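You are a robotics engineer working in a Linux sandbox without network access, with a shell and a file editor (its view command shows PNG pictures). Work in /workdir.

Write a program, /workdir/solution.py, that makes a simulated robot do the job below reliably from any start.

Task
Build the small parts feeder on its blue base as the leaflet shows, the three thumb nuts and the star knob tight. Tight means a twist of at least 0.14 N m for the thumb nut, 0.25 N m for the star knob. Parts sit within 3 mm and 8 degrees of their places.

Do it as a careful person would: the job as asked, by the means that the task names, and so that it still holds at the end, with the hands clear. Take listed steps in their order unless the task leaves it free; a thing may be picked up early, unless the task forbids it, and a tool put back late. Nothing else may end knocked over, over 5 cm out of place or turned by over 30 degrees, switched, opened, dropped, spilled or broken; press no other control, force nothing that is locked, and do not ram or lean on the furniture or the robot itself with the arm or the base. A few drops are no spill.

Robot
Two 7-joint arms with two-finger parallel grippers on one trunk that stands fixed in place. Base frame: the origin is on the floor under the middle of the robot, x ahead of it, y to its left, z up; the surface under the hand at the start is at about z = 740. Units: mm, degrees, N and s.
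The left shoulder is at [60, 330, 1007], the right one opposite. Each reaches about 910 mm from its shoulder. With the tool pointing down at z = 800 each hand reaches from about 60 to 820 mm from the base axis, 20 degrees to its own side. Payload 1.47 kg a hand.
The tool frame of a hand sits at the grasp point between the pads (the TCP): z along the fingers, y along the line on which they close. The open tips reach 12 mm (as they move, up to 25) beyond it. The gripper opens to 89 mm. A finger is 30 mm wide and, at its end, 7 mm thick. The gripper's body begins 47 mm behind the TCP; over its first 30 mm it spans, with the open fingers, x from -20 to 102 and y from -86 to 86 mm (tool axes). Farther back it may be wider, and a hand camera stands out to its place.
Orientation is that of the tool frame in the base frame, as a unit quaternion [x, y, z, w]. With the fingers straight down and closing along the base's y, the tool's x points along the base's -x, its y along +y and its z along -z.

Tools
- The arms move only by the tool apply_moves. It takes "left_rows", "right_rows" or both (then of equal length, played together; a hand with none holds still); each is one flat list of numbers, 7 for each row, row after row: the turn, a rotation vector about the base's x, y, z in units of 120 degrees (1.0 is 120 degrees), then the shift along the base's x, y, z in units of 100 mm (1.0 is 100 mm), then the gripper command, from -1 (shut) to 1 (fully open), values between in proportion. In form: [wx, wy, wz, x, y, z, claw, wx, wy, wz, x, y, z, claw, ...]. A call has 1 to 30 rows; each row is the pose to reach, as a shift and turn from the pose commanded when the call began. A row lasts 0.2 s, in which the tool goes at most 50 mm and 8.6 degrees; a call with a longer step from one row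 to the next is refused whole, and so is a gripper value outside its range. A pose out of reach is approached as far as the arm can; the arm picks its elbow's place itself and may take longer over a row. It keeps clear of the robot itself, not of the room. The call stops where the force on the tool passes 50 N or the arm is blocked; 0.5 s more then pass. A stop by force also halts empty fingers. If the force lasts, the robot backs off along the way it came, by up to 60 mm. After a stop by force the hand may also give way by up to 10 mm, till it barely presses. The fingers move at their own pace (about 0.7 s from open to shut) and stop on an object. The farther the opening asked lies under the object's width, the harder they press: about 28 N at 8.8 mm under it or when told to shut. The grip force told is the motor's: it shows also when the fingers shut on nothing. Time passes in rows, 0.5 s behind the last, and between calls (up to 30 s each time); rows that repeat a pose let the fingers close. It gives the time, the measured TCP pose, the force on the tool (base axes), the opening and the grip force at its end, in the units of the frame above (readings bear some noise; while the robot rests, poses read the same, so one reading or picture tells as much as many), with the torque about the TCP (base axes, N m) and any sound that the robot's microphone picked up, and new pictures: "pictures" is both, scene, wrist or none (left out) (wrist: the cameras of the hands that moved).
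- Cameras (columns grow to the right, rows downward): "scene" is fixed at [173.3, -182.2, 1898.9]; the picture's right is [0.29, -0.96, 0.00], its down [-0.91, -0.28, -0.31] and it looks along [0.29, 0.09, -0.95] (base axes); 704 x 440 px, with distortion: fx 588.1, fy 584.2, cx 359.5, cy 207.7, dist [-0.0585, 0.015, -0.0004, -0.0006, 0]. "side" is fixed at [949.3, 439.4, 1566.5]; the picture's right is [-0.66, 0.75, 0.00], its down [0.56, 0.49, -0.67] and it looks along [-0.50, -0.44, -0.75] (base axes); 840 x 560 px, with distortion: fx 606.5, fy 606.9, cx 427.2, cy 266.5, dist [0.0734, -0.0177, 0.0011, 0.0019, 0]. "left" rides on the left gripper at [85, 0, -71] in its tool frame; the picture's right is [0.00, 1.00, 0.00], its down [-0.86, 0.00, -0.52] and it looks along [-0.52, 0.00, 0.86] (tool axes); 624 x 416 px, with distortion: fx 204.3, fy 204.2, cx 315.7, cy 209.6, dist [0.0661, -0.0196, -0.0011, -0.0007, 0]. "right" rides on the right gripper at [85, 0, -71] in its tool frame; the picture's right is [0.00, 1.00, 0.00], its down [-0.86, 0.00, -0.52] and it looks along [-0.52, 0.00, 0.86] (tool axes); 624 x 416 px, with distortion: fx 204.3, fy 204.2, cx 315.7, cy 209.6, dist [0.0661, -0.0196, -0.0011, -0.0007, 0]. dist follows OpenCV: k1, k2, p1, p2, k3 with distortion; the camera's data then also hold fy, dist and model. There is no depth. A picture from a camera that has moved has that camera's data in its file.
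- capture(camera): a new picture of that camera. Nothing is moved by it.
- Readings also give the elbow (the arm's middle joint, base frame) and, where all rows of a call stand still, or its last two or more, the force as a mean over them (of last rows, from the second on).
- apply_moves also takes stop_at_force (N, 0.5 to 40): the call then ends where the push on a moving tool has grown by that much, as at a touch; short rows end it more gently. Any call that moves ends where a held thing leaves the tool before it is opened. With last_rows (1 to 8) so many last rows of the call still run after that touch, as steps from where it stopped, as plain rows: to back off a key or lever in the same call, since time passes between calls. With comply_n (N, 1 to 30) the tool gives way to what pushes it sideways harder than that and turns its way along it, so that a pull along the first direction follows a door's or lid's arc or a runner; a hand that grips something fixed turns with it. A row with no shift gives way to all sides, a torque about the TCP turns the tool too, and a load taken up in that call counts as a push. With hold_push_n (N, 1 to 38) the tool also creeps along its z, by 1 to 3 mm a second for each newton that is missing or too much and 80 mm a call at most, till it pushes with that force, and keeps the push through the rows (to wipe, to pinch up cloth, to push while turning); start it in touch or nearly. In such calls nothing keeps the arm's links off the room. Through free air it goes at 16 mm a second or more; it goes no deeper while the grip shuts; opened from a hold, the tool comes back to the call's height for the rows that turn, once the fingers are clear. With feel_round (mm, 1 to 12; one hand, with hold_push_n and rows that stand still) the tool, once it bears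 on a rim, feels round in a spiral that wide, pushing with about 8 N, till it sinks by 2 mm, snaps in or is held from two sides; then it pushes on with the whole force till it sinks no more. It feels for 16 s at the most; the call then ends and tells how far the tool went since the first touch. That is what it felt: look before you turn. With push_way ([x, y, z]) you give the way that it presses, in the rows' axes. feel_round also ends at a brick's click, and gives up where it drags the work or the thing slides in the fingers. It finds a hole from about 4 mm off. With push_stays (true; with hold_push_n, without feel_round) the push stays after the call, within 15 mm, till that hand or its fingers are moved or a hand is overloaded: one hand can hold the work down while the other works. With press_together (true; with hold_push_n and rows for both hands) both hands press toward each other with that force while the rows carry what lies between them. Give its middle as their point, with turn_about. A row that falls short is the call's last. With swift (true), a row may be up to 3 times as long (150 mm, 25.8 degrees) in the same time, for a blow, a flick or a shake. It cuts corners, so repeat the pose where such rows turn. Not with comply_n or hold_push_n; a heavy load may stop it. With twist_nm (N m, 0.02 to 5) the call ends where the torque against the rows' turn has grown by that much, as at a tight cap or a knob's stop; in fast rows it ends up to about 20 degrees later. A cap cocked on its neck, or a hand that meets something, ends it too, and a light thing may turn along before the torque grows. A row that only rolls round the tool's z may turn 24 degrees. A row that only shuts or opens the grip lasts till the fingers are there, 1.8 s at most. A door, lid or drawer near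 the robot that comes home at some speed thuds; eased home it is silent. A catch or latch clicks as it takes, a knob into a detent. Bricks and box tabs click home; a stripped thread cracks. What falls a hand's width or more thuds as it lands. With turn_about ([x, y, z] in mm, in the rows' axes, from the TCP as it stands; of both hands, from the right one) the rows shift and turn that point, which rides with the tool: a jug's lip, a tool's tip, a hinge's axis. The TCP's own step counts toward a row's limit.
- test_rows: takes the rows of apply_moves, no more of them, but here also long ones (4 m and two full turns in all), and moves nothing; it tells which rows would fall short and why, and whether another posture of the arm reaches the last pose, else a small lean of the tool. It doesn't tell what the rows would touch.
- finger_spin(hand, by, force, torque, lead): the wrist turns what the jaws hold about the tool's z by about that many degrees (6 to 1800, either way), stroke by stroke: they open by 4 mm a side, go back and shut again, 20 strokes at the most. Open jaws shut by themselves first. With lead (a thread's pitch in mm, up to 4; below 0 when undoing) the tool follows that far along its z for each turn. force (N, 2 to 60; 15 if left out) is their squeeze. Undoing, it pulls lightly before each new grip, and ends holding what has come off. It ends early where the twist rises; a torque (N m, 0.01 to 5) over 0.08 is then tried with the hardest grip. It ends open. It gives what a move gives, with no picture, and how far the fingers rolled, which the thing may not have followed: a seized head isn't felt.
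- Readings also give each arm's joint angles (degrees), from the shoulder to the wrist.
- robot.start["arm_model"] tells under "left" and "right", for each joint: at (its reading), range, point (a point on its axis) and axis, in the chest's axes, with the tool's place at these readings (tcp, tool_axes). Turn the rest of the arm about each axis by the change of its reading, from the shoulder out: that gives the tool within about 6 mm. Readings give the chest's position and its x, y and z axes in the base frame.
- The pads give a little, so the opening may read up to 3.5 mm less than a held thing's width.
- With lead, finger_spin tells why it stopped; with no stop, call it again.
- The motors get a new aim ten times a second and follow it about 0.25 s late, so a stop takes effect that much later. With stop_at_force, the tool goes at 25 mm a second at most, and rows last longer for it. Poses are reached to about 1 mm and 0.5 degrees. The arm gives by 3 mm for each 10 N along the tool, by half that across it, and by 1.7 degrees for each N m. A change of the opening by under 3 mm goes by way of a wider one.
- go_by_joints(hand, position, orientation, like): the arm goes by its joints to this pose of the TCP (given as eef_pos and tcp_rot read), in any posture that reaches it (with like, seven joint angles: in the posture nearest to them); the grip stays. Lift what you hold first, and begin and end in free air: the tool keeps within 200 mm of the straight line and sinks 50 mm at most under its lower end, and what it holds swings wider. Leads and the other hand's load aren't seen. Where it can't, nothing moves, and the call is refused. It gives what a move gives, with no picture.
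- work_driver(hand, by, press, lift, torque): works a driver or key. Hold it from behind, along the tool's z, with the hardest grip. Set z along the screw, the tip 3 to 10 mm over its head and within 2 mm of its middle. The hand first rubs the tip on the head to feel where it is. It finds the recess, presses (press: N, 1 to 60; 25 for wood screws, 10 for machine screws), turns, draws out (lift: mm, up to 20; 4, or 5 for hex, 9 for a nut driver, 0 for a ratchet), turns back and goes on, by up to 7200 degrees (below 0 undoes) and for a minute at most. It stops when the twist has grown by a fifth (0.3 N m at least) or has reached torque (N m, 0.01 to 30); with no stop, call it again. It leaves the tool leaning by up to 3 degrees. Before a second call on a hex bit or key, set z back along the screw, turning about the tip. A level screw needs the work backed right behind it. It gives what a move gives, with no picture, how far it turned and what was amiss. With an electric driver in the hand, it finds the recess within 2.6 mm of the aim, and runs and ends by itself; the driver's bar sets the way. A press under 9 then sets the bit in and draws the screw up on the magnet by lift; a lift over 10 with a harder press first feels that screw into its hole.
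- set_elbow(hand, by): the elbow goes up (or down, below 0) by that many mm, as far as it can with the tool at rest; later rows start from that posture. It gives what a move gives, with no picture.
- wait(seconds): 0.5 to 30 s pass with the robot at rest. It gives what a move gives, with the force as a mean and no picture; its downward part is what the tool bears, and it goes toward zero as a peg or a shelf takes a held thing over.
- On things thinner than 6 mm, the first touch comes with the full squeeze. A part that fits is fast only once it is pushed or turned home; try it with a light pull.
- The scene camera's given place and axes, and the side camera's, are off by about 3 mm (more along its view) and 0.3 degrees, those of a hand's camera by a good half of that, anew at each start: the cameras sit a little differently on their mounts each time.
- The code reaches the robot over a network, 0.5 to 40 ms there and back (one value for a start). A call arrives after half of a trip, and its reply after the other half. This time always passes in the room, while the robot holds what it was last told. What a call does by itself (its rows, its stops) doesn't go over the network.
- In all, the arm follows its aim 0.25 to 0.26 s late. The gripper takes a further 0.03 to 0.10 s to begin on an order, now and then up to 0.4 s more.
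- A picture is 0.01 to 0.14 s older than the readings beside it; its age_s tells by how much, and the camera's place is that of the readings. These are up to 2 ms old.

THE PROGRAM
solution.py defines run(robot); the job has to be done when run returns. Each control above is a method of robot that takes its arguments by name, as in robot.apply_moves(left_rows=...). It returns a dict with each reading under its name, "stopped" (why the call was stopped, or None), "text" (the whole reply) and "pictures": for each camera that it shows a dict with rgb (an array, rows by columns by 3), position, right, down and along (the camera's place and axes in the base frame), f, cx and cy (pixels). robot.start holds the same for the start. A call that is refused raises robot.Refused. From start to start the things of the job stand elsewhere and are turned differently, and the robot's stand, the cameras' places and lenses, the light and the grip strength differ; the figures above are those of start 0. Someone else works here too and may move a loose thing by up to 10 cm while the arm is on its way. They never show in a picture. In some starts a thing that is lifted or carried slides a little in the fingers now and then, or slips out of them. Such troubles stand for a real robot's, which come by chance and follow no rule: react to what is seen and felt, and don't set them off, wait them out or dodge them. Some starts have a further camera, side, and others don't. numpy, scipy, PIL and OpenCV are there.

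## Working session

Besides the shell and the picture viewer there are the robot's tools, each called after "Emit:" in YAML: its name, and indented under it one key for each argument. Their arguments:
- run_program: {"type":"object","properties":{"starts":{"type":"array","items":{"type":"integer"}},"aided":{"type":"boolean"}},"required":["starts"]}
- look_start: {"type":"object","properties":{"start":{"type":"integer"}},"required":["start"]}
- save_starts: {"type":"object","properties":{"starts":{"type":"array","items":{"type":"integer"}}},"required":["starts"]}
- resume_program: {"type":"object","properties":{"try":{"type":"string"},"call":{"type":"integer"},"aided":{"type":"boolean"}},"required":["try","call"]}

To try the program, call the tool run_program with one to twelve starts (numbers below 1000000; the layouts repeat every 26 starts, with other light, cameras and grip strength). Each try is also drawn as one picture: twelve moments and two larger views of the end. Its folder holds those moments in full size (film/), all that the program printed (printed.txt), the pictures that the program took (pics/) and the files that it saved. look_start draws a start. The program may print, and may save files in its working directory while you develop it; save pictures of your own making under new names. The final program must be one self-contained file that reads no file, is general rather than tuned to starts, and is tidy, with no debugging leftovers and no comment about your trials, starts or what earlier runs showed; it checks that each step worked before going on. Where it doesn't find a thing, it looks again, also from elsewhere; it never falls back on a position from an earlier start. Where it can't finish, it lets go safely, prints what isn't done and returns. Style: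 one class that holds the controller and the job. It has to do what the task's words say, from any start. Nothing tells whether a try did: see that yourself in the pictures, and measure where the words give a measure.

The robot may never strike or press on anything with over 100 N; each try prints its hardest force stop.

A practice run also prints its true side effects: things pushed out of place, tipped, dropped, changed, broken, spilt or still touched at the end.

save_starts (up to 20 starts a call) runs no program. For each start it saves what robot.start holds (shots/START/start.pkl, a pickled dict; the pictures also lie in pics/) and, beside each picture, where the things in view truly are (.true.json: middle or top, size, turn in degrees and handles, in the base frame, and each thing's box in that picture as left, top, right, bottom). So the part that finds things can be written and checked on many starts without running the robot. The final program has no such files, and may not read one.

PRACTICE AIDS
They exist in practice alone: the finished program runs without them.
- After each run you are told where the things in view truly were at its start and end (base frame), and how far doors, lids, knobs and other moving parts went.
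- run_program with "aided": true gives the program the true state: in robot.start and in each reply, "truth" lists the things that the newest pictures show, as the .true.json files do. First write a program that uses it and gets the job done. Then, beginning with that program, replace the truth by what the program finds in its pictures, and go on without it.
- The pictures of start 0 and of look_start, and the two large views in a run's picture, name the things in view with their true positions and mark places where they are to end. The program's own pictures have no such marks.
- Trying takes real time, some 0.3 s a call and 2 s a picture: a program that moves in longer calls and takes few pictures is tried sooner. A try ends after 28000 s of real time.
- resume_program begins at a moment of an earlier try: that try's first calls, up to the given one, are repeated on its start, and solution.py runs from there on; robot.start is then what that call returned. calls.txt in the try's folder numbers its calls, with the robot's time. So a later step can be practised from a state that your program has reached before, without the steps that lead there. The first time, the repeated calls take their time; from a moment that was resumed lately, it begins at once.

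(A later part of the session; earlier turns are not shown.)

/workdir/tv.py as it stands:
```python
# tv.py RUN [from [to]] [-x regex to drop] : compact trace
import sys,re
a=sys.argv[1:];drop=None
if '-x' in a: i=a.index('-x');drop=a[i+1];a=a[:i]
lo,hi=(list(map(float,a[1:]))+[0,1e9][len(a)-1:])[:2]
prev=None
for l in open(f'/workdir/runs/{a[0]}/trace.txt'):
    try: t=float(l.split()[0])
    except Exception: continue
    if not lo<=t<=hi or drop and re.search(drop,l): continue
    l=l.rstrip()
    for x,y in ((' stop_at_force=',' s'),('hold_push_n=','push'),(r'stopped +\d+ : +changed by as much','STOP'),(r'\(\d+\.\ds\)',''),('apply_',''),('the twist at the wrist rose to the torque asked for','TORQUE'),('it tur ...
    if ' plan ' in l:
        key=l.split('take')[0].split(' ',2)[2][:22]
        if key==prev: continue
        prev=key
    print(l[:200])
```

```bash
cd /workdir; python3 tv.py 011_start13 1799 2400 | head -70; echo; python3 tv.py 011_start13 92 1772 -x "sight|inspect|push|spot" | head -90
```

```text
1799 #731 inspect bowl right 2v q1.19[611.4 -367.9 740.3 y-72.6 t0.2] truth d[0.6 -0.4 0.3] y-72.0 t0 
1799 #731 plan bowl FIT right c2.9 w4 take[665.6 -308.8 778.9 y137.4 t179.8] o18 leave[582.3 -43.7 905.4 y35.4 t179.8] o18 goal[535.9 21.4 866.3 y-174.6 t0.2] 
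1816 #744 pick bowl False o17.7 g0.1 F[0.1 0.7 0.1] 
1822 #750 inspect bowl right 2v q1.23[612.2 -368.2 740.3 y-72.1 t0.2] truth d[1.5 -0.8 0.3] y-72.0 t0 
1835 #762 pick bowl True o4.6 g24.6 F[1.4 0.4 -7.0] held d[-0.6 -1.5 1.5] t0/1 
1844 #767 sight [0.4 0.4 -0.1 -0.6 0.6 -0.3] o4.6 held d[-1.3 0.6 0.7] t1/1 
1847 #771 sight [0.3 0.1 -0.1 -0.2 0 -0.2] o4.6 held d[-1.1 0.1 0.5] t0/1 
1848 #773 s3 [556.5 -54.7 908.3] F [0.0 0.8 -3.6] o 4.6 STOP held d[-0.7 -0.1 0.5] t0/1
1850 #774 push4 [556.4 -55.1 907.4] F [-0.9 0.8 0.0] o 4.6 held d[-0.7 -0.3 0.2] t0/1
1858 #777 sight [0.3 0.1 -0.3 -0.2 -0.3 -0.3] o4.6 held d[-1.3 -0.7 0.5] t1/1 
1859 #779 s3 [555.1 -55.1 908.0] F [1.0 0.5 -5.0] o 4.6 STOP held d[-1.1 -0.2 0.3] t0/0
1861 #780 push4 [554.9 -55.2 907.2] F [0.0 1.9 -2.4] o 4.6 held d[-1.6 -0.3 0.1] t0/1
1869 #783 sight [0.3 0.1 -0.3 0 -0.2 -0.1] o4.6 held d[-0.9 -0.8 0.5] t0/1 
1870 #785 s3 [555.3 -55.1 908.0] F [0.5 1.3 -6.4] o 4.6 STOP held d[-0.9 -0.3 0.5] t0/1
1872 #786 push4 [554.9 -55.6 907.5] F [-0.4 1.4 -2.1] o 4.6 held d[-1 -0.6 0.7] t0/1
1880 #789 sight [0.1 0.1 -0.2 -0.3 0 -0.1] o4.6 held d[-1.6 -0.8 1 ] t0/0 
1881 #791 s3 [555.1 -55.0 907.8] F [-0.3 -0.6 -4.9] o 4.6 STOP held d[-0.9 -0.2 0.6] t0/0
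1883 #792 push4 [554.7 -55.4 907.1] F [-1.2 -0.1 -0.6] o 4.6 held d[-1.5 -0.5 0.4] t0/1
1891 #795 sight [0.1 0.1 -0.1 -0.1 -0.1 -0.1] o4.6 held d[-1.3 -0.5 0.8] t0/0 
1892 #797 s3 [555.0 -55.7 907.4] F [0.9 -0.3 -6.2] o 4.6 STOP held d[-1.1 -0.9 0.7] t0/1
1894 #798 push4 [554.5 -55.4 907.0] F [-1.4 2.0 -1.0] o 4.6 held d[-1.4 -0.4 0.7] t0/1
1902 #801 sight [0.1 0 -0.1 0 -0.1 0.1] o4.6 held d[-0.9 -1.2 0.4] t0/1 
1903 #803 s3 [554.6 -55.4 907.6] F [-0.3 1.7 -4.5] o 4.6 STOP held d[-1.1 -0.5 0.7] t0/1
1905 #804 push4 [554.8 -55.3 907.0] F [0.1 -0.1 0.2] o 4.6 held d[-1.4 -0.5 0.7] t0/1
1913 #805 insert False at[-1.4 -0.3 8.7 0 0 0.2] held d[-1.4 -1 1 ] t0/0 
1921 #810 sight [0.2 0.1 0.1 0.2 -0.1 -0.2] o4.6 held d[1.3 -0.7 1 ] t0/0 
1931 #817 set_down True 
1937 #823 inspect bowl right 2v q1.28[613.6 -368.6 740.3 y-71.9 t0.2] truth d[1.9 -1.3 0.3] y-72.0 t0 
1949 #832 pick bowl True o4.2 g24.7 F[0.0 0.4 -5.0] held d[0 -0.8 2.1] t0/1 
1960 #837 sight [0.1 0.5 0 -1.1 -0.1 -0.3] o4.2 held d[-1.5 -0.4 0.5] t1/1 
1963 #841 sight [0.2 0.1 0 -0.1 0.1 -0.1] o4.2 held d[-1.2 -0.6 -0.3] t0/0 
1964 #843 s3 [528.6 -57.9 906.4] F [0.9 1.3 -4.9] o 4.2 STOP held d[-1.3 -0.6 -0.1] t0/0
1966 #844 push4 [528.8 -57.8 906.0] F [0.5 0.8 -1.6] o 4.2 held d[-1 -0.5 -0.3] t0/1
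1973 #844 insert True at[0.3 0.3 1.3 0.3 0 0.1] held d[-1 -0.5 -0.3] t0/1 
1981 #853 seated bowl True q1.16 off[0.3 -1 1.7 -0.2 -0.7 -0.2] truth d[-0.7 -1.2 -1.7] y-175.0 t0 ==== 
1981 #853 plan cone FIT left c4.4 w54 take[568.6 203.2 764.2 y-22.0 t179.9] o68 leave[535.2 20.9 894.2 y-54.8 t179.8] o68 goal[535.2 20.8 870.0 y-144.8 t0.2] 
1995 #861 inspect cone left 2v q1.54[568.6 203.2 740.0 y-4.6 t0.0] truth d[0.6 -0.7 0 ] y-153.0 t0 
1995 #861 plan cone FIT left c3.7 w54 take[568.6 203.2 764.2 y55.4 t180.0] o68 leave[535.2 20.9 894.2 y35.2 t179.8] o68 goal[535.2 20.8 870.0 y-24.8 t0.2] 
2009 #871 pick cone True o54.1 g26.0 F[0.0 -0.3 -0.6] held d[-0.7 -0.7 0.5] t0/0 
2014 #875 sight [-0.7 0.1 -0.3 0 -0.7 0 ] o54.1 held d[-0.9 -0.2 -0.1] t1/0 
2017 #879 sight [0.1 0 -0.2 0 -0.3 0 ] o54.1 held d[-0.7 -0.9 0.6] t0/1 
2018 #881 s3 [535.5 21.2 896.2] F [-0.1 -0.4 0.0] o 54.1 STOP held d[-1 -0.4 0.5] t0/1
2023 #882 push4 [535.6 21.0 895.8] F [-1.2 -0.9 4.3] o 54.1 held d[-0.9 -0.5 0.1] t0/0
2033 #885 sight [0.2 0 -0.1 0 -0.5 0 ] o54.1 held d[-0.4 -0.5 0.3] t1/0 
2034 #887 s3 [535.0 20.7 896.1] F [0.4 0.0 0.2] o 54.1 STOP held d[-0.2 -0.6 0.6] t0/0
2039 #888 push4 [535.3 21.5 896.1] F [0.1 -1.1 3.8] o 54.1 held d[-1 -0.8 0.6] t0/0
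2049 #891 sight [0.2 0 -0.1 0 -0.4 0 ] o54.1 held d[-1.1 -0.7 0.7] t1/0 
2050 #893 s3 [534.3 20.7 896.0] F [0.3 0.9 -0.2] o 54.1 STOP held d[-0.7 -0.5 0.6] t0/1
2055 #894 push4 [535.5 21.8 896.0] F [-0.4 -0.2 3.6] o 54.1 held d[-0.5 -0.3 0.6] t0/0
2065 #897 sight [0.1 0 -0.1 0 -0.4 0 ] o54.1 held d[-0.7 -0.5 0.8] t0/0 
2066 #899 s3 [535.1 20.4 896.1] F [0.3 -0.1 -0.3] o 54.1 STOP held d[-0.7 -0.6 0.8] t0/0
2071 #900 push4 [535.2 20.4 896.0] F [-0.8 1.6 3.6] o 54.1 held d[-0.6 -0.6 0.7] t0/0
2081 #903 sight [0 0 -0.1 0 -0.5 0 ] o54.1 held d[-0.6 0 1.2] t0/0 
2082 #905 s3 [533.7 20.2 896.2] F [0.6 -0.4 -0.3] o 54.1 STOP held d[0.1 -0.7 0.9] t0/0
2087 #906 push4 [533.9 20.7 896.0] F [-0.6 0.6 4.6] o 54.1 held d[-0.7 -0.2 0.7] t0/0
2097 #909 sight [0.1 0 0 0 -0.4 0 ] o54.1 held d[-0.1 -0.4 1.4] t0/0 
2098 #911 s3 [534.0 20.0 895.8] F [0.3 -0.1 0.8] o 54.1 STOP held d[-0.5 -0.8 0.6] t0/0
2103 #912 push4 [534.9 21.4 896.0] F [-0.2 0.3 3.4] o 54.1 held d[-0.6 -0.4 0.8] t0/0
2112 #913 insert False at[-0.1 -1.2 43.1 0.1 -0.1 0.3] held d[0 -0.4 1.1] t0/0 
2116 #918 sight [0 -0.1 0 0.1 -0.1 0 ] o54.1 held d[0.2 -0.2 0.9] t0/0 
2125 #925 set_down True 
2133 #931 inspect cone left 2v q1.54[568.9 203.0 740.0 y10.1 t0.1] truth d[-0.1 0 0 ] y-154.0 t0 
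2151 #943 pick cone True o53.8 g25.8 F[0.5 0.5 -0.4] held d[-0.1 0.3 0.4] t0/0 
2156 #947 sight [-0.9 0.1 -0.1 0 -0.2 0 ] o53.8 held d[0.2 0.8 0.5] t0/0 
2158 #951 sight [-0.1 0 0 0 -0.4 0 ] o53.8 held d[0.1 1.1 0.1] t0/0 
2159 #953 s3 [535.4 20.9 932.5] F [0.5 0.8 0.3] o 53.8 STOP held d[0.2 0.6 0 ] t0/1
2161 #954 push4 [535.3 21.0 897.0] F [-1.6 1.4 4.0] o 53.8 held d[0.1 0.7 0.5] t0/0
2167 #955 push4 [535.6 21.2 896.9] F [-2.1 -0.6 4.0] o 53.8 held d[0.4 0.9 0.4] t0/0
2177 #958 sight [0 0 0 0 -0.5 0 ] o53.8 held d[-0.6 0.9 0.4] t1/0 
2178 #960 s3 [535.3 21.6 897.1] F [-0.1 0.0 -0.2] o 53.8 STOP held d[0.2 1.1 0.7] t0/1

133 #79 audit star knob 
181 #116 plan coil FIT left c2.2 w20 take[517.7 315.6 819.8 y9.5 t179.9] o34 leave[535.1 21.1 843.8 y5.8 t179.8] o34 goal[535.1 20.9 764.0 y5.8 t0.2] 
201 #134 pick coil True o19.8 g25.5 F[0.0 -0.5 -4.2] held d[-0.3 0.4 0.4] t0/0 
208 #143 s3 [536.4 21.4 844.8] F [0.0 -0.1 -2.9] o 19.8 STOP held d[-1.1 0 0.6] t0/1
213 #145 insert True at[-0.1 -0.1 0.5 0.1 -0.1 0.2] held d[-1 -0.2 0.5] t0/1 
223 #154 seated coil True q0.85 off[-0.1 -0.7 0.2 -0.1 -0.4 0.8] truth d[-1 -0.3 0 ] y-174.0 t0 ==== 
223 #154 plan spring FIT left c2.8 w22 take[359.0 16.6 827.4 y-62.8 t179.7] o36 leave[534.3 -32.9 843.4 y-174.1 t179.8] o36 goal[540.6 -32.5 764.2 y-174.1 t0.2] 
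248 #171 pick spring True o22.1 g26.2 F[0.9 -0.6 -2.4] held d[0.1 -0.7 1.4] t0/0 
260 #181 s3 [534.6 -33.2 844.7] F [-0.3 0.6 -0.9] o 22.1 STOP held d[0.1 0.3 1 ] t0/1
265 #183 insert True at[0.4 -0.5 1.2 0.1 -0.1 0.1] held d[0 0.1 0.9] t0/1 
274 #192 seated spring True q1.14 off[-0.7 -0.2 0.4 0.2 0.2 -1.4] truth d[-0.2 0.3 0.7] y-174.0 t0 ==== 
297 #207 pick spring True o22.1 g26.2 F[-0.1 0.0 -1.5] held d[-0.5 0.3 0.9] t0/0 
306 #216 s3 [582.3 48.0 852.1] F [0.9 1.6 -1.1] o 22.1 STOP held d[-0.2 -0.1 1.1] t0/1
316 #219 insert True at[0 -0.3 1.2 0.2 -0.1 0.4] held d[-0.3 0.4 0.6] t0/0 
325 #228 seated spring True q1.07 off[0.2 -0.4 0.5 0 0.5 -1.1] truth d[-1 0.3 0.4] y-55.0 t0 ==== 
346 #243 pick spring True o22.0 g25.8 F[1.0 -0.2 -2.5] held d[-0.1 0.1 -0.5] t0/0 
355 #252 s3 [488.7 48.2 852.2] F [0.9 0.4 -0.6] o 22.0 STOP held d[0.5 0.2 0.2] t0/1
365 #255 insert True at[0.5 1.2 0.1 0.3 -0.2 0 ] held d[0.2 0.7 -0.5] t0/1 
375 #264 seated spring True q1.15 off[-0.4 0.5 0.5 0.1 0.2 0.4] truth d[-0.4 -0.5 0.4] y66.0 t0 ==== 
388 #274 seated spring True q1.01 off[0.4 0 0.2 0.1 -0.7 1.6] truth d[1 0.3 0.7] y-174.0 t0 ==== 
388 #274 seated spring True q1.00 off[0.4 -0.2 -0.6 -0.4 0 -0.2] truth d[-0.5 0.3 0.5] y-55.0 t0 ==== 
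388 #274 seated spring True q1.08 off[-0.2 0.4 0.2 -0.2 0.1 0.1] truth d[-0.1 -0.4 0.4] y66.0 t0 ==== 
388 #274 plan plate FIT left c2.3 w41.5 take[400.1 446.6 777.0 y-49.6 t179.9] o56 leave[535.2 21.2 871.3 y-84.3 t179.8] o56 goal[535.3 21.1 834.3 y65.7 t0.2] 
409 #290 pick plate True o41.2 g25.3 F[-0.3 0.2 -4.4] held d[-0.3 -0.4 -0.2] t0/0 
418 #299 s3 [535.9 21.3 890.7] F [1.2 -0.2 -2.6] o 41.2 STOP held d[-0.3 0.6 1.5] t0/0
428 #305 s3 [535.6 20.9 890.5] F [0.4 0.3 -1.6] o 41.2 STOP held d[0.4 0.3 1.5] t0/0
439 #311 s3 [535.7 20.0 890.7] F [0.9 0.0 -3.5] o 41.2 STOP held d[-0.5 0.5 1.8] t0/0
449 #317 s3 [536.0 20.2 890.4] F [0.1 -0.1 -2.2] o 41.2 STOP held d[-0.2 -0.3 1.5] t0/0
460 #323 s3 [536.3 20.0 890.6] F [-0.4 -0.1 -3.2] o 41.2 STOP held d[0.1 -0.4 1.7] t0/0
470 #329 s3 [536.7 20.0 890.7] F [1.0 0.3 -2.6] o 41.2 STOP held d[-0.5 0.6 0.8] t0/0
479 #331 insert False at[0.8 -0.9 23.2 0.1 0.1 0.2] held d[0.1 0.2 1 ] t0/0 
488 #339 s4 [401.1 445.7 777.7] F [-1.2 -0.3 -2.4] o 41.2 STOP held d[-0.1 1.1 0.8] t0/0
493 #342 set_down True 
507 #351 seated spring True q1.16 off[0.2 -0.1 0.5 0.2 -0.6 0.1] truth d[-0.2 -0.1 0.7] y-174.0 t0 ==== 
507 #351 seated spring True q0.99 off[-0.1 0.3 0.4 0.3 0 0.2] truth d[0.3 0.5 0.5] y-54.0 t0 ==== 
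507 #351 seated spring True q1.18 off[-0.3 0.1 0.8 0.1 0.2 0.1] truth d[0 0.3 0.4] y66.0 t0 ==== 
524 #366 pick plate True o41.7 g26.3 F[-0.2 0.2 -4.3] held d[-0.5 0 0.5] t0/0 
531 #375 s3 [535.6 20.9 870.9] F [-0.1 0.2 -3.7] o 41.7 STOP held d[-0.1 -0.2 1.6] t0/0
537 #377 insert True at[0.5 -0.4 0.8 0 0.1 0.1] held d[-0.1 -0.4 1.6] t0/0 
546 #386 seated plate True q1.21 off[1 0 0.7 -0.1 0.1 -0.1] truth d[0.5 0.1 0.8] y66.0 t0 ==== 
546 #386 plan nut FIT left c3.1 w19 take[330.0 -62.7 771.3 y176.7 t180.0] o33 leave[535.6 -33.2 872.2 y-144.2 t179.8] o33 goal[535.6 -33.3 840.9 y5.8 t0.2] 
569 #404 pick nut True o19.2 g26.2 F[0.5 -0.3 -0.7] held d[-0.5 0.1 -0.4] t0/0 
576 #413 s3 [536.0 -32.2 884.1] F [0.5 -0.3 -0.7] o 19.2 STOP held d[-0.8 -0.9 0.1] t0/0
584 #414 insert True at[-1.1 -0.9 6.3 0 0.1 -0.1] held d[-1.5 -1.2 -0.5] t0/1 
584 #415 finger [533.9 -33.6 876.2] F [0.3 -0.1 0.8] o 29.2 roll 1160.0
645 #416 finger [532.4 -33.5 873.6] F [0.0 0.7 0.7] o 29.2 TORQUE roll 1031.0
740 #427 seated nut True q1.47 off[-0.4 -0.1 1.9 3.4 2.1 0 ] truth d[-0.8 0.4 0.2] y166.0 t0 ==== 
740 #427 plan nut FIT left c2.5 w19 take[359.7 -232.8 771.3 y-50.6 t180.0] o33 leave[582.6 48.1 872.0 y5.3 t179.8] o33 goal[582.6 48.0 840.7 y-24.7 t0.2] 
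751 #436 plan nut REST left c32.3 w19 take[360.0 -227.4 767.9 y75.8 t176.2] o33 leave[491.0 400.7 763.5 y90.0 t105.0] o33 goal[491.0 411.0 754.5 y-0.0 t105.0] 
769 #446 pick nut True o19.6 g25.6 F[-0.2 0.6 -1.0] held d[0.4 -1.1 -0.3] t176/3 
778 #454 s4 [490.9 402.1 772.0] F [0.6 0.0 -0.7] o 19.6 STOP held d[-0.1 -0.2 -3.4] t105/72
782 #457 set_down True 
782 #457 plan nut REST left c33.9 w19 take[516.7 -174.0 778.3 y-93.7 t169.1] o33 leave[368.8 445.5 767.2 y-150.0 t105.0] o33 goal[361.0 441.0 753.4 y-35.9 t105.0] 
807 #467 plan nut FIT left c3.1 w19 take[517.9 -165.9 779.3 y-43.5 t180.0] o33 leave[582.6 48.1 872.0 y5.3 t179.8] o33 goal[582.6 48.0 840.7 y65.3 t0.2] 
821 #478 pick nut True o19.1 g26.1 F[-0.4 -0.5 -0.9] held d[0.5 -0.3 -0.4] t0/0 
830 #487 insert True at[-0.7 -0.5 6.5 0.1 0.1 -0.1] held d[-1.1 0.5 0.6] t0/0 
830 #488 finger [582.6 47.0 875.8] F [-1.0 -0.5 0.2] o 29.1 roll 1120.0
890 #489 finger [583.4 45.8 873.0] F [0.7 -0.4 0.1] o 29.1 roll 1080.0
958 #490 finger [582.1 46.6 875.7] F [-1.1 0.7 0.0] o 29.3 roll 720.0
1023 #491 finger [581.7 46.7 875.6] F [0.1 0.4 0.0] o 29.2 roll 900.0
1089 #492 finger [583.3 46.5 876.4] F [-0.1 0.0 0.5] o 29.5 roll 900.0
1156 #493 finger [582.9 46.7 876.3] F [0.3 -1.0 -0.3] o 29.1 SLIP 0.19 N m roll 184.0
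1203 #503 seated nut False q1.12 off[-0.8 -0.4 2.2 1.9 4.3 0 ] truth d[-0.5 0 2.2] y-61.0 t0 
1215 #513 seated nut True q1.20 off[0.4 -1 1.9 0.1 0 0 ] truth d[0.3 -0.3 0 ] y-61.0 t0 ==== 
1215 #513 plan nut REST left c9.7 w19 take[490.9 441.0 762.7 y-90.3 t104.9] o33 leave[479.4 428.2 771.2 y-120.0 t165.0] o33 goal[481.0 431.0 742.0 y-30.0 t15.0] 
1228 #522 audit nut 
1240 #531 plan nut FIT left c2.6 w19 take[490.3 446.1 771.3 y-107.5 t180.0] o33 leave[488.7 50.3 871.9 y-174.9 t179.8] o33 goal[488.7 50.2 840.6 y-54.9 t0.2] 
1253 #540 pick nut True o21.8 g26.2 F[0.3 -0.4 -0.4] held d[-0.5 1.1 -2.6] t0/90 
1261 #549 s3 [486.7 49.7 884.2] F [0.7 -0.2 -0.4] o 21.8 STOP held d[3.8 0.9 -2.6] t0/90
1271 #555 s3 [486.2 49.6 883.5] F [0.1 -0.7 0.9] o 19.5 STOP held d[4.2 0.9 -3.2] t0/90
1282 #561 s3 [485.5 49.6 883.8] F [-0.3 0.5 0.9] o 19.1 STOP held d[4.5 0.9 -2.9] t0/90
1292 #567 s3 [485.7 50.2 883.6] F [0.3 -0.2 0.5] o 19.1 STOP held d[3.7 0.5 -3.1] t0/90
1303 #573 s3 [486.2 49.7 883.6] F [-0.4 1.1 1.0] o 19.1 STOP held d[4.2 0 -3.1] t0/90
1313 #579 s3 [485.9 49.2 883.7] F [-0.9 0.4 0.8] o 19.1 STOP held d[3.8 0.6 -2.9] t0/90
1322 #581 insert False at[0.3 0.8 16.1 -0.2 -0.1 0.6] held d[4 1.1 -2.9] t0/90 
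1336 #592 set_down True 
1349 #601 plan nut REST left c9.7 w19 take[494.6 454.4 768.4 y70.7 t177.5] o33 leave[481.0 417.5 766.3 y90.0 t105.0] o33 goal[481.0 431.0 742.0 y-90.0 t15.0] 
1365 #613 pick nut True o19.1 g26.5 F[-0.2 -0.1 -0.7] held d[0.1 0.1 -0.1] t93/90 
1374 #621 s4 [480.8 419.5 771.0] F [0.1 1.3 2.0] o 19.1 STOP held d[-0.2 -0.8 -1.4] t15/13
1379 #624 set_down True 
1379 #624 plan nut FIT left c2.7 w19 take[480.7 439.4 774.8 y90.2 t164.9] o33 leave[488.3 50.1 871.9 y5.3 t179.8] o33 goal[488.4 50.0 840.6 y-174.7 t0.2] 
1396 #634 plan nut FIT left c2.6 w19 take[480.6 431.0 771.3 y87.3 t180.0] o33 leave[488.3 50.1 871.9 y5.3 t179.8] o33 goal[488.4 50.0 840.6 y-114.7 t0.2] 
1415 #648 pick nut True o19.2 g26.0 F[0.4 0.3 -0.6] held d[-0.4 0.1 0.2] t0/1 
1422 #657 s3 [489.4 50.6 882.5] F [-1.1 -0.8 -0.2] o 19.2 STOP held d[-1.3 -0.8 0.1] t0/0
1430 #658 insert True at[0.3 0.3 6.7 0 0.1 0.2] held d[-1.3 -0.8 -0.3] t0/1 
1430 #659 finger [489.4 50.1 875.7] F [-0.5 0.2 0.2] o 29.4 roll 1100.0
1490 #660 finger [489.0 50.0 873.3] F [0.4 0.8 0.0] o 29.4 roll 1080.0
1555 #661 finger [488.9 49.9 872.0] F [-1.3 -0.5 -0.2] o 49.2 roll 391.0
1624 #662 finger [489.4 49.4 873.5] F [0.0 0.3 -0.2] o 49.2 roll 300.0
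1683 #663 finger [489.2 50.2 873.5] F [-0.8 -0.2 0.4] o 29.7 TORQUE roll 183.0
```

```bash
cd /workdir; python3 tv.py 011_start19 0 420 | cut -c1-170| head -48; echo; python3 tv.py 011_start4 90 1400 -x "sight|push|spot" | cut -c1-170 | head -120
```

```text
21 #17 spot feeder base q0.84[663.3 -91.8 737.1 y-102.1 t0.0]; q0.01[596.8 -490.8 740.0 y137.8 t0.0] 
21 #17 spot leaflet q1.21[869.6 -166.1 740.5 y1.3 t0.2]; q0.19[454.8 -67.1 740.3 y0.0 t0.1] 
67 #44 calibrate 8 views base[664.9 -93.5 740.0 y-102.0 t0.2] scene[-0.14 0.11 -1.59 -0.04 -0.06 0 ] right[0.91 -0.33 -1.49 0.1 0.01 -0.05] left[0.74 0.22 2.43 0.1 -0.04 
92 #72 spot leaflet q1.28[871.4 -167.4 740.2 y1.4 t0.0] 
92 #72 spot cover q1.21[736.5 334.8 740.3 y-6.0 t0.2]; q0.28[977.6 -159.4 740.0 y6.5 t0.0] 
92 #72 spot bowl q0.95[600.0 -476.8 740.5 y133.5 t0.4] 
92 #72 spot plate q0.69[514.0 302.1 740.1 y98.5 t0.1]; q0.65[610.2 -474.6 743.0 y85.6 t0.0] 
92 #72 spot holders q0.78[494.0 -254.4 740.8 y0.2 t0.2] 
92 #72 spot coil q0.82[810.1 50.4 740.0 y93.1 t0.1]; q-0.90[814.7 -248.6 753.4 y-99.2 t42.9] 
92 #72 spot spring q0.07[633.3 43.8 740.1 y-120.0 t0.2]; q0.01[479.9 181.1 740.0 y-56.9 t0.0]; q-0.03[669.0 108.5 740.0 y-90.0 t0.0]; q-0.56[504.4 -63.2 740.0 y33.6 t0.0]
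92 #72 spot light gate q0.96[642.2 -261.1 748.0 y139.7 t0.1]; q-0.35[480.5 -73.0 748.4 y108.4 t52.5]; q-0.59[495.3 -146.8 740.0 y159.9 t0.0] 
92 #72 spot track wiper q0.82[778.4 -272.0 743.1 y-19.6 t0.0]; q-0.97[915.7 -253.6 771.8 y131.7 t0.0] 
92 #72 spot air jet q0.55[813.1 -233.9 740.0 y172.6 t0.0] 
92 #72 spot nut q0.84[492.7 -70.3 748.0 y40.6 t0.0]; q0.51[491.7 -146.5 749.0 y-55.3 t9.8]; q-0.00[570.2 -88.1 757.0 y15.4 t85.4]; q-0.19[883.8 -303.8 755.1 y-51.9 t65.2]
92 #72 spot cone q0.68[872.5 104.7 740.0 y-122.1 t0.1]; q0.21[490.8 263.6 761.0 y141.4 t165.6]; q0.12[480.2 337.3 740.0 y6.8 t0.0] 
92 #72 spot star knob q0.55[622.6 170.5 737.5 y-75.2 t0.0]; q0.10[540.9 -462.2 796.5 y58.9 t177.7]; q0.06[607.4 -525.2 745.1 y-78.8 t32.4] 
92 #72 spot clamp washer q0.43[493.9 -253.3 756.0 y11.9 t0.0] 
131 #81 inspect plate left 3v q0.92[514.1 301.2 740.3 y105.1 t0.3] truth d[-2.1 0.1 0.8] y-79.0 t0 
131 #81 audit spring spring spring air jet nut cone 
145 #90 inspect spring left 3v q0.60[633.6 43.9 740.0 y-116.7 t0.1] truth d[0.5 0.9 0.5] y-118.0 t0 
145 #90 audit spring spring air jet nut cone 
157 #99 inspect spring left 3v q0.70[476.2 179.8 740.0 y-59.3 t0.2] truth d[-1.9 -0.2 0.5] y-61.0 t0 
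157 #99 gone spring 
157 #99 audit spring spring air jet nut cone 
172 #109 inspect spring left 3v q0.43[631.3 42.3 740.1 y-116.6 t0.3] truth d[-1.6 -0.5 0.6] y-118.0 t0 
172 #109 audit spring air jet nut cone 
186 #119 inspect spring left 3v q0.60[668.7 106.9 740.0 y-95.8 t0.1] truth d[-0.3 -1 0.5] y-96.0 t0 
186 #119 gone spring 
186 #119 audit spring air jet nut cone 
200 #128 inspect spring left 3v q0.52[477.9 180.9 740.0 y-62.4 t0.1] truth d[-0.2 1 0.5] y-61.0 t0 
200 #128 gone spring 
200 #128 audit spring air jet nut cone 
213 #137 inspect spring left 3v q0.54[668.9 109.2 740.0 y-95.2 t0.1] truth d[-0.1 1.2 0.5] y-96.0 t0 
213 #137 audit air jet nut cone 
233 #147 inspect air jet right 3v q0.69[817.4 -234.8 740.0 y174.4 t0.0] truth d[4 1.1 0 ] y-6.0 t0 
233 #147 gone spring 
233 #147 audit spring nut cone 
245 #156 inspect spring right 3v q0.57[635.3 44.9 740.1 y-117.3 t0.3] truth d[2.1 1.7 0.6] y-118.0 t0 
245 #156 gone spring 
245 #156 gone spring 
245 #156 gone star knob 
245 #156 audit spring spring nut cone star knob 
260 #166 inspect spring left 3v q0.48[476.4 181.2 740.0 y-60.5 t0.0] truth d[-1.6 1.2 0.5] y-61.0 t0 
260 #166 audit spring nut cone star knob 
274 #176 inspect spring left 3v q0.46[667.7 107.9 740.1 y-93.7 t0.2] truth d[-1.3 -0.2 0.6] y-96.0 t0 
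274 #176 gone nut 
274 #176 audit nut nut cone star knob 
296 #187 inspect nut right 3v q0.66[496.3 -148.7 748.0 y-0.2 t0.0] truth d[4.3 -1.6 0.4] y54.0 t0 

97 #72 plan coil FIT left c2.1 w20 take[591.9 -78.4 819.9 y102.6 t179.7] o34 leave[459.9 -129.8 843.8 y90.0 t180.0] o34 goal[459.9 -129.9 764.0 y90.0 t0.0] 
137 #79 inspect coil left 2v q1.47[592.0 -79.0 740.1 y103.9 t0.2] truth d[0 0 0.1] y-77.0 t0 
149 #88 pick coil True o20.2 g22.4 F[0.0 -0.3 -4.6] held d[0 0.6 0 ] t0/0 
156 #97 s3 [460.2 -127.8 845.0] F [-0.2 0.2 -3.2] o 20.2 STOP held d[0.1 -1.4 -0.1] t0/2
160 #99 insert True at[0.4 -1.7 0.4 -0.3 -0.2 -0.1] held d[0.1 -1.3 0.3] t0/0 
170 #108 seated coil True q1.18 off[1.9 -0.1 1.9 -0.3 -1.6 0.7] truth d[1.6 0.3 0 ] y-90.0 t0 ==== 
170 #108 plan spring FIT left c2.2 w22 take[489.4 49.3 819.3 y-46.4 t179.9] o36 leave[513.7 -135.9 843.3 y-89.9 t180.0] o36 goal[513.8 -129.6 764.0 y-89.9 t0.0] 
177 #114 inspect spring left 2v q0.83[484.6 54.3 740.0 y-45.4 t0.1] truth d[-0.5 0.2 0.5] y-45.0 t0 
191 #123 pick spring True o21.8 g23.0 F[-0.6 -0.7 -1.4] held d[-0.4 0.8 0.6] t0/0 
203 #134 insert True at[0.1 -0.1 -0.1 0.1 0.1 0 ] held d[-0.1 1.2 0.5] t0/0 
213 #143 seated spring True q1.09 off[0 0.1 0.4 0.5 0.1 0.2] truth d[-0.3 1 0.5] y-90.0 t0 ==== 
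219 #149 inspect spring left 2v q0.94[258.7 -79.9 748.1 y-94.4 t0.2] truth d[-0.4 0 0.6] y-96.0 t0 
233 #159 pick spring True o22.0 g23.2 F[1.1 -0.7 -1.5] held d[0 1.2 -0.1] t0/1 
241 #168 s3 [439.3 -79.5 842.8] F [0.2 0.7 0.2] o 22.0 STOP held d[-0.5 0 -0.5] t0/1
245 #170 insert True at[1 0.1 -0.1 0.2 -0.3 0 ] held d[-0.5 -0.3 -0.6] t0/1 
255 #179 seated spring True q1.25 off[0.3 0 0.8 0.1 0.1 0.8] truth d[0.3 -0.1 0.5] y30.0 t0 ==== 
262 #185 inspect spring left 2v q1.05[347.1 -259.9 740.0 y86.2 t0.1] truth d[0.2 0.2 0.5] y86.0 t0 
274 #195 pick spring True o22.0 g23.0 F[0.6 0.7 -1.7] held d[-0.1 1.5 0.1] t0/0 
280 #204 s3 [428.6 -174.5 854.0] F [0.4 0.6 -0.3] o 22.0 STOP held d[-0.6 0.7 -0.5] t0/0
290 #207 insert True at[-0.7 0.2 -0.1 0.1 0.1 -0.3] held d[-0.6 0.5 -0.6] t0/1 
301 #216 seated spring True q1.14 off[0.1 -0.1 0.2 -0.2 -0.3 0.6] truth d[-0.1 -0.4 0.5] y150.0 t0 ==== 
313 #226 seated spring True q1.18 off[0.7 0 -0.3 0.2 -0.6 -0.6] truth d[0.5 0.3 0.5] y30.0 t0 ==== 
313 #226 seated spring True q1.22 off[0 -0.6 0.8 0.4 -0.2 1.2] truth d[-0.2 0.9 0.5] y-90.0 t0 ==== 
313 #226 seated spring True q1.11 off[-0.1 0.5 0 0.1 -0.2 0.3] truth d[-0.3 0.2 0.5] y150.0 t0 ==== 
313 #226 plan plate FIT left c2.6 w41.5 take[341.8 200.9 777.2 y20.0 t179.8] o56 leave[459.8 -129.5 871.3 y0.0 t180.0] o56 goal[459.8 -129.5 834.3 y30.0 t0.0] 
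320 #232 inspect plate left 2v q1.42[342.0 200.6 740.1 y75.8 t0.0] truth d[0 0.5 0.6] y-69.0 t0 
332 #241 pick plate True o41.8 g22.9 F[1.0 0.0 -4.2] held d[0.4 0.5 0 ] t0/0 
339 #250 s3 [460.7 -129.5 890.0] F [-0.4 -0.1 -2.7] o 41.8 STOP held d[-0.9 0.3 0.7] t0/0
350 #256 s3 [461.2 -129.8 889.9] F [0.7 -0.1 -2.0] o 41.8 STOP held d[-0.3 0 1.6] t0/0
360 #262 s3 [460.8 -129.8 890.0] F [0.7 0.9 -1.6] o 41.8 STOP held d[-0.7 0 1.7] t0/0
370 #268 s3 [460.8 -129.3 890.1] F [-0.4 0.0 -2.9] o 41.8 STOP held d[-0.5 0.5 0.8] t0/0
381 #274 s3 [460.9 -130.0 890.0] F [0.4 0.1 -3.1] o 41.8 STOP held d[-0.3 -0.1 1.8] t0/0
391 #280 s3 [460.2 -130.0 890.0] F [0.2 -0.3 -3.0] o 41.8 STOP held d[-0.8 -0.1 1.8] t0/0
400 #282 insert False at[-0.2 -0.2 22.4 0.1 0 0.2] held d[-0.4 0.3 1.2] t0/0 
408 #290 s4 [341.4 201.6 776.9] F [0.6 0.3 -2.3] o 41.8 STOP held d[-0.6 -0.6 0.8] t0/0
413 #293 set_down True 
426 #302 seated spring True q1.22 off[0.4 0.6 -0.1 0.4 -0.4 0 ] truth d[0.2 0.8 0.5] y30.0 t0 ==== 
426 #302 seated spring True q1.27 off[0.1 -0.2 0.7 0.4 -0.2 1 ] truth d[0 0.4 0.5] y-90.0 t0 ==== 
426 #302 seated spring True q1.10 off[-0.2 0.3 -0.1 0.1 -0.2 0.3] truth d[-0.3 1 0.5] y150.0 t0 ==== 
432 #308 inspect plate left 2v q1.42[341.7 202.0 740.1 y55.3 t0.1] truth d[-0.2 0 -0.4] y-71.0 t0 
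446 #317 pick plate True o41.3 g23.2 F[0.0 -0.2 -4.6] held d[-0.7 0.5 -0.7] t0/0 
454 #326 s3 [460.4 -129.5 890.6] F [-1.8 0.1 -1.7] o 41.3 STOP held d[-0.5 0.2 0.9] t0/0
465 #332 s3 [460.5 -129.7 890.4] F [-0.3 0.6 -2.6] o 41.3 STOP held d[-0.4 0.1 2 ] t0/0
482 #339 s3 [460.2 -129.5 890.2] F [0.1 0.0 -2.9] o 41.3 STOP held d[0.2 0.4 1 ] t0/0
500 #346 s3 [460.7 -130.6 890.1] F [-0.3 0.1 -1.9] o 41.3 STOP held d[-0.4 0.3 1.9] t0/0
517 #353 s3 [460.2 -129.6 890.2] F [0.5 -0.8 -3.7] o 41.3 STOP held d[0.1 0.3 2.1] t0/0
535 #360 s3 [460.6 -129.7 871.7] F [-0.6 -0.6 -2.6] o 41.3 STOP held d[0.5 0.2 1.6] t0/0
546 #362 insert False at[-0.3 -0.6 24.1 -0.1 0.2 -0.1] held d[-0.4 0 1.9] t0/0 
554 #370 s4 [342.3 201.8 776.9] F [-1.2 -0.3 -2.4] o 41.3 STOP held d[-0.4 0.3 0.4] t0/0
559 #373 set_down True 
571 #382 seated spring True q0.95 off[0.7 0.2 0.6 0 -0.1 0 ] truth d[-0.4 0.2 0.5] y30.0 t0 ==== 
571 #382 seated spring True q1.05 off[-0.1 -0.6 0.3 0.3 0 -1 ] truth d[-0.1 0.7 0.5] y-91.0 t0 ==== 
571 #382 seated spring True q1.06 off[-0.5 0.4 0.1 0.2 -0.2 0.1] truth d[-0.4 -0.2 0.5] y150.0 t0 ==== 
577 #388 inspect plate left 2v q1.47[341.7 201.7 740.1 y51.2 t0.1] truth d[-0.4 -0.3 -0.4] y-68.0 t0 
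589 #397 pick plate True o41.8 g22.9 F[0.1 0.2 -4.3] held d[0.2 -0.1 0.2] t0/0 
598 #406 s3 [460.1 -129.3 871.4] F [0.5 -0.2 -2.6] o 41.8 STOP held d[0 0 1.6] t0/0
603 #408 insert True at[0.5 -0.6 0.8 0.2 0 -0.2] held d[0.4 -0.4 1.6] t0/0 
613 #418 seated plate True q1.44 off[0.4 0.2 0.8 0.1 0.1 0.4] truth d[0.2 0.4 0.8] y-89.0 t0 ==== 
613 #418 plan nut FIT left c2.8 w19 take[299.5 -208.2 779.3 y-43.5 t180.0] o33 leave[514.2 -135.5 872.0 y0.5 t180.0] o33 goal[514.2 -135.5 840.7 y30.5 t0.0] 
626 #427 inspect nut left 3v q1.35[299.0 -208.0 748.0 y-121.8 t0.0] truth d[0 0 0.4] y-81.0 t0 
638 #436 pick nut True o19.2 g23.0 F[0.3 -0.2 -0.4] held d[0.3 0.8 -0.6] t0/0 
645 #446 s3 [514.4 -136.7 882.6] F [-1.9 -0.6 -0.2] o 19.2 STOP held d[-1.6 0.9 -0.5] t0/0
653 #447 insert True at[-0.8 -0.6 6.2 -0.2 -0.2 0.1] held d[-1.6 1 0.2] t0/0 
653 #448 finger [514.3 -137.0 875.3] F [0.4 -0.6 0.3] o 29.5 roll 1090.0
713 #449 finger [513.3 -137.5 872.9] F [0.5 0.7 -0.8] o 29.5 roll 1080.0
779 #450 finger [514.2 -139.4 880.4] F [2.4 -0.9 -0.3] o 88.3 SLIP 0.16 N m roll 183.0
885 #470 inspect nut left 3v q0.77[506.8 -131.7 849.3 y-25.1 t0.0] truth d[0.8 -1.6 -2.4] y-65.0 t6 
885 #470 seated nut False q0.77 off[-7.1 3.9 8.5 0.1 0 0 ] truth d[0.8 -1.6 -2.4] y-65.0 t6 
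885 #470 plan nut FIT left c2.6 w19 take[506.8 -131.7 880.5 y-25.1 t180.0] o33 leave[513.9 -135.5 872.0 y-29.5 t180.0] o33 goal[513.9 -135.5 840.7 y-29.5 t0.0] 
899 #480 inspect nut left 3v q0.81[504.8 -130.7 870.6 y-146.6 t173.1] truth d[-0.5 -0.3 4.3] y-65.0 t6 
899 #480 plan nut REST right c29.9 w19 take[523.4 -139.8 868.6 y168.7 t109.2] o33 leave[589.5 -19.0 770.4 y180.0 t165.0] o33 goal[586.0 -19.0 749.9 y-90.0 t90.0] 
915 #490 s8 [534.9 -145.5 875.1] F [0.0 -0.1 1.3] o 33.0 STOP
919 #493 pick nut False o33.0 g0.0 F[1.0 -0.3 0.3] 
933 #503 inspect nut right 3v q1.30[504.2 -130.3 870.2 y-25.8 t175.1] truth d[-0.3 0 3.9] y-64.0 t6 
949 #511 s8 [525.4 -160.9 870.7] F [0.4 0.2 0.5] o 33.3 STOP
953 #514 pick nut False o33.3 g0.0 F[0.2 -0.2 -0.5] 
972 #525 inspect nut right 3v q1.09[504.5 -129.7 870.0 y152.6 t172.8] truth d[-0.8 0 3.8] y-64.0 t6 
972 #525 plan nut REST right c30.1 w19 take[523.0 -138.9 867.6 y-7.3 t107.7] o33 leave[584.2 -22.0 770.4 y-120.0 t165.0] o33 goal[586.0 -19.0 749.9 y-56.6 t90.0] 
987 #535 s8 [536.1 -146.3 874.7] F [-0.1 0.7 0.5] o 32.7 STOP
991 #538 pick nut False o32.7 g0.0 F[-0.2 0.0 0.5] 
991 #538 plan nut REST right c29.9 w19 take[512.9 -112.9 874.5 y61.4 t156.5] o33 leave[584.9 -17.1 769.0 y-60.0 t120.0] o33 goal[586.0 -19.0 749.8 y30.0 t90.0] 
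1004 #547 inspect nut right 3v q1.00[504.7 -129.5 870.4 y-174.9 t175.0] truth d[0.3 -0.4 4 ] y-63.0 t5 
1020 #554 s8 [524.5 -157.5 872.4] F [0.4 -0.7 1.5] o 33.4 STOP
1024 #557 pick nut False o33.4 g0.1 F[0.5 0.3 -0.5] 
1045 #569 inspect nut right 3v q1.16[504.4 -129.0 870.1 y-145.0 t176.1] truth d[-0.1 0.2 3.7] y-63.0 t6 
1045 #569 plan nut REST right c30.2 w19 take[512.4 -111.7 873.3 y63.7 t152.9] o33 leave[587.1 -20.9 769.1 y120.0 t120.0] o33 goal[586.0 -19.0 749.9 y-150.0 t90.0] 
1057 #576 s8 [514.2 -108.5 880.9] F [-0.3 0.5 0.5] o 32.9 STOP
1061 #579 pick nut False o32.9 g0.0 F[0.4 -0.1 -0.9] 
1061 #579 plan nut REST right c29.8 w19 take[521.7 -137.2 873.1 y-23.4 t152.4] o33 leave[584.9 -17.1 769.0 y-60.0 t120.0] o33 goal[586.0 -19.0 749.9 y-150.0 t90.0] 
1079 #591 inspect nut right 3v q1.05[503.7 -128.4 870.3 y-24.9 t173.6] truth d[-0.6 -0.1 4 ] y-63.0 t6 
1079 #591 plan nut REST right c30.3 w19 take[520.8 -136.6 873.7 y-22.0 t153.2] o33 leave[584.9 -17.1 769.0 y-60.0 t120.0] o33 goal[586.0 -19.0 749.9 y120.0 t90.0] 
1091 #598 s8 [524.2 -138.6 880.7] F [0.0 -0.2 0.8] o 33.0 STOP
1095 #601 pick nut False o33.0 g0.1 F[0.4 0.5 -0.5] 
1112 #611 inspect nut right 3v q0.72[503.1 -127.7 870.2 y-53.2 t172.6] truth d[-0.2 -0.2 3.9] y-63.0 t6 
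1132 #622 pick nut True o19.9 g22.8 F[-0.1 0.7 -6.6] held d[-0.4 -0.2 6.1] t172/12 
1132 #623 go_by_ [394.7 99.8 900.3] F [-1.5 1.2 -2.1] o 0.0 stopped : the held thing left the tool held d[-23.5 -54.3 61.2] t124/32
1135 #623 lose nut[395.8 97.1 756.1 y21.9 t124.4] 
1152 #636 inspect nut left 3v q-0.75LOST[395.8 97.1 756.1 y21.9 t124.4] truth d[-20.5 -54.3 -66.1] y17.0 t31 
1152 #636 gone star knob 
1152 #636 audit nut star knob 
1168 #645 inspect nut left 3v q1.22[230.8 67.0 756.6 y146.0 t165.8] truth d[-0.7 0 2.4] y-129.0 t0 
1179 #654 inspect star knob left 3v q-0.44LOST[409.1 67.8 740.0 y-72.2 t0.1] 
1179 #654 audit star knob 
1192 #663 inspect star knob left 3v q-0.66LOST[253.9 6.8 763.6 y147.0 t31.1] 
1234 #695 REFUSED go_by_joints it found no way there; nothing moved
1237 #696 travel FAILED [176.6 -238.6 881.3 y-2.9 t180.0] 
1237 #696 REFUSED go_by_joints it found no way there; nothing moved
1239 #697 travel FAILED [259.1 -289.7 903.8 y177.1 t180.0] 
1239 #697 REFUSED go_by_joints it found no way there; nothing moved
1241 #698 REFUSED go_by_joints it found no way there; nothing moved
1243 #699 travel FAILED [232.2 -328.9 903.8 y-137.9 t180.0] 
1243 #699 REFUSED go_by_joints it found no way there; nothing moved
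1245 #700 REFUSED go_by_joints it found no way there; nothing moved
1246 #701 travel FAILED [193.7 -212.2 935.8 y-2.9 t180.0] 
1246 #701 REFUSED go_by_joints it found no way there; nothing moved
1249 #702 travel FAILED [176.6 -238.6 881.3 y-2.9 t180.0] 
1249 #702 REFUSED go_by_joints it found no way there; nothing moved
1251 #703 travel FAILED [193.7 -212.2 935.8 y-2.9 t180.0] 
1251 #703 REFUSED go_by_joints it found no way there; nothing moved
1253 #704 REFUSED go_by_joints it found no way there; nothing moved
```

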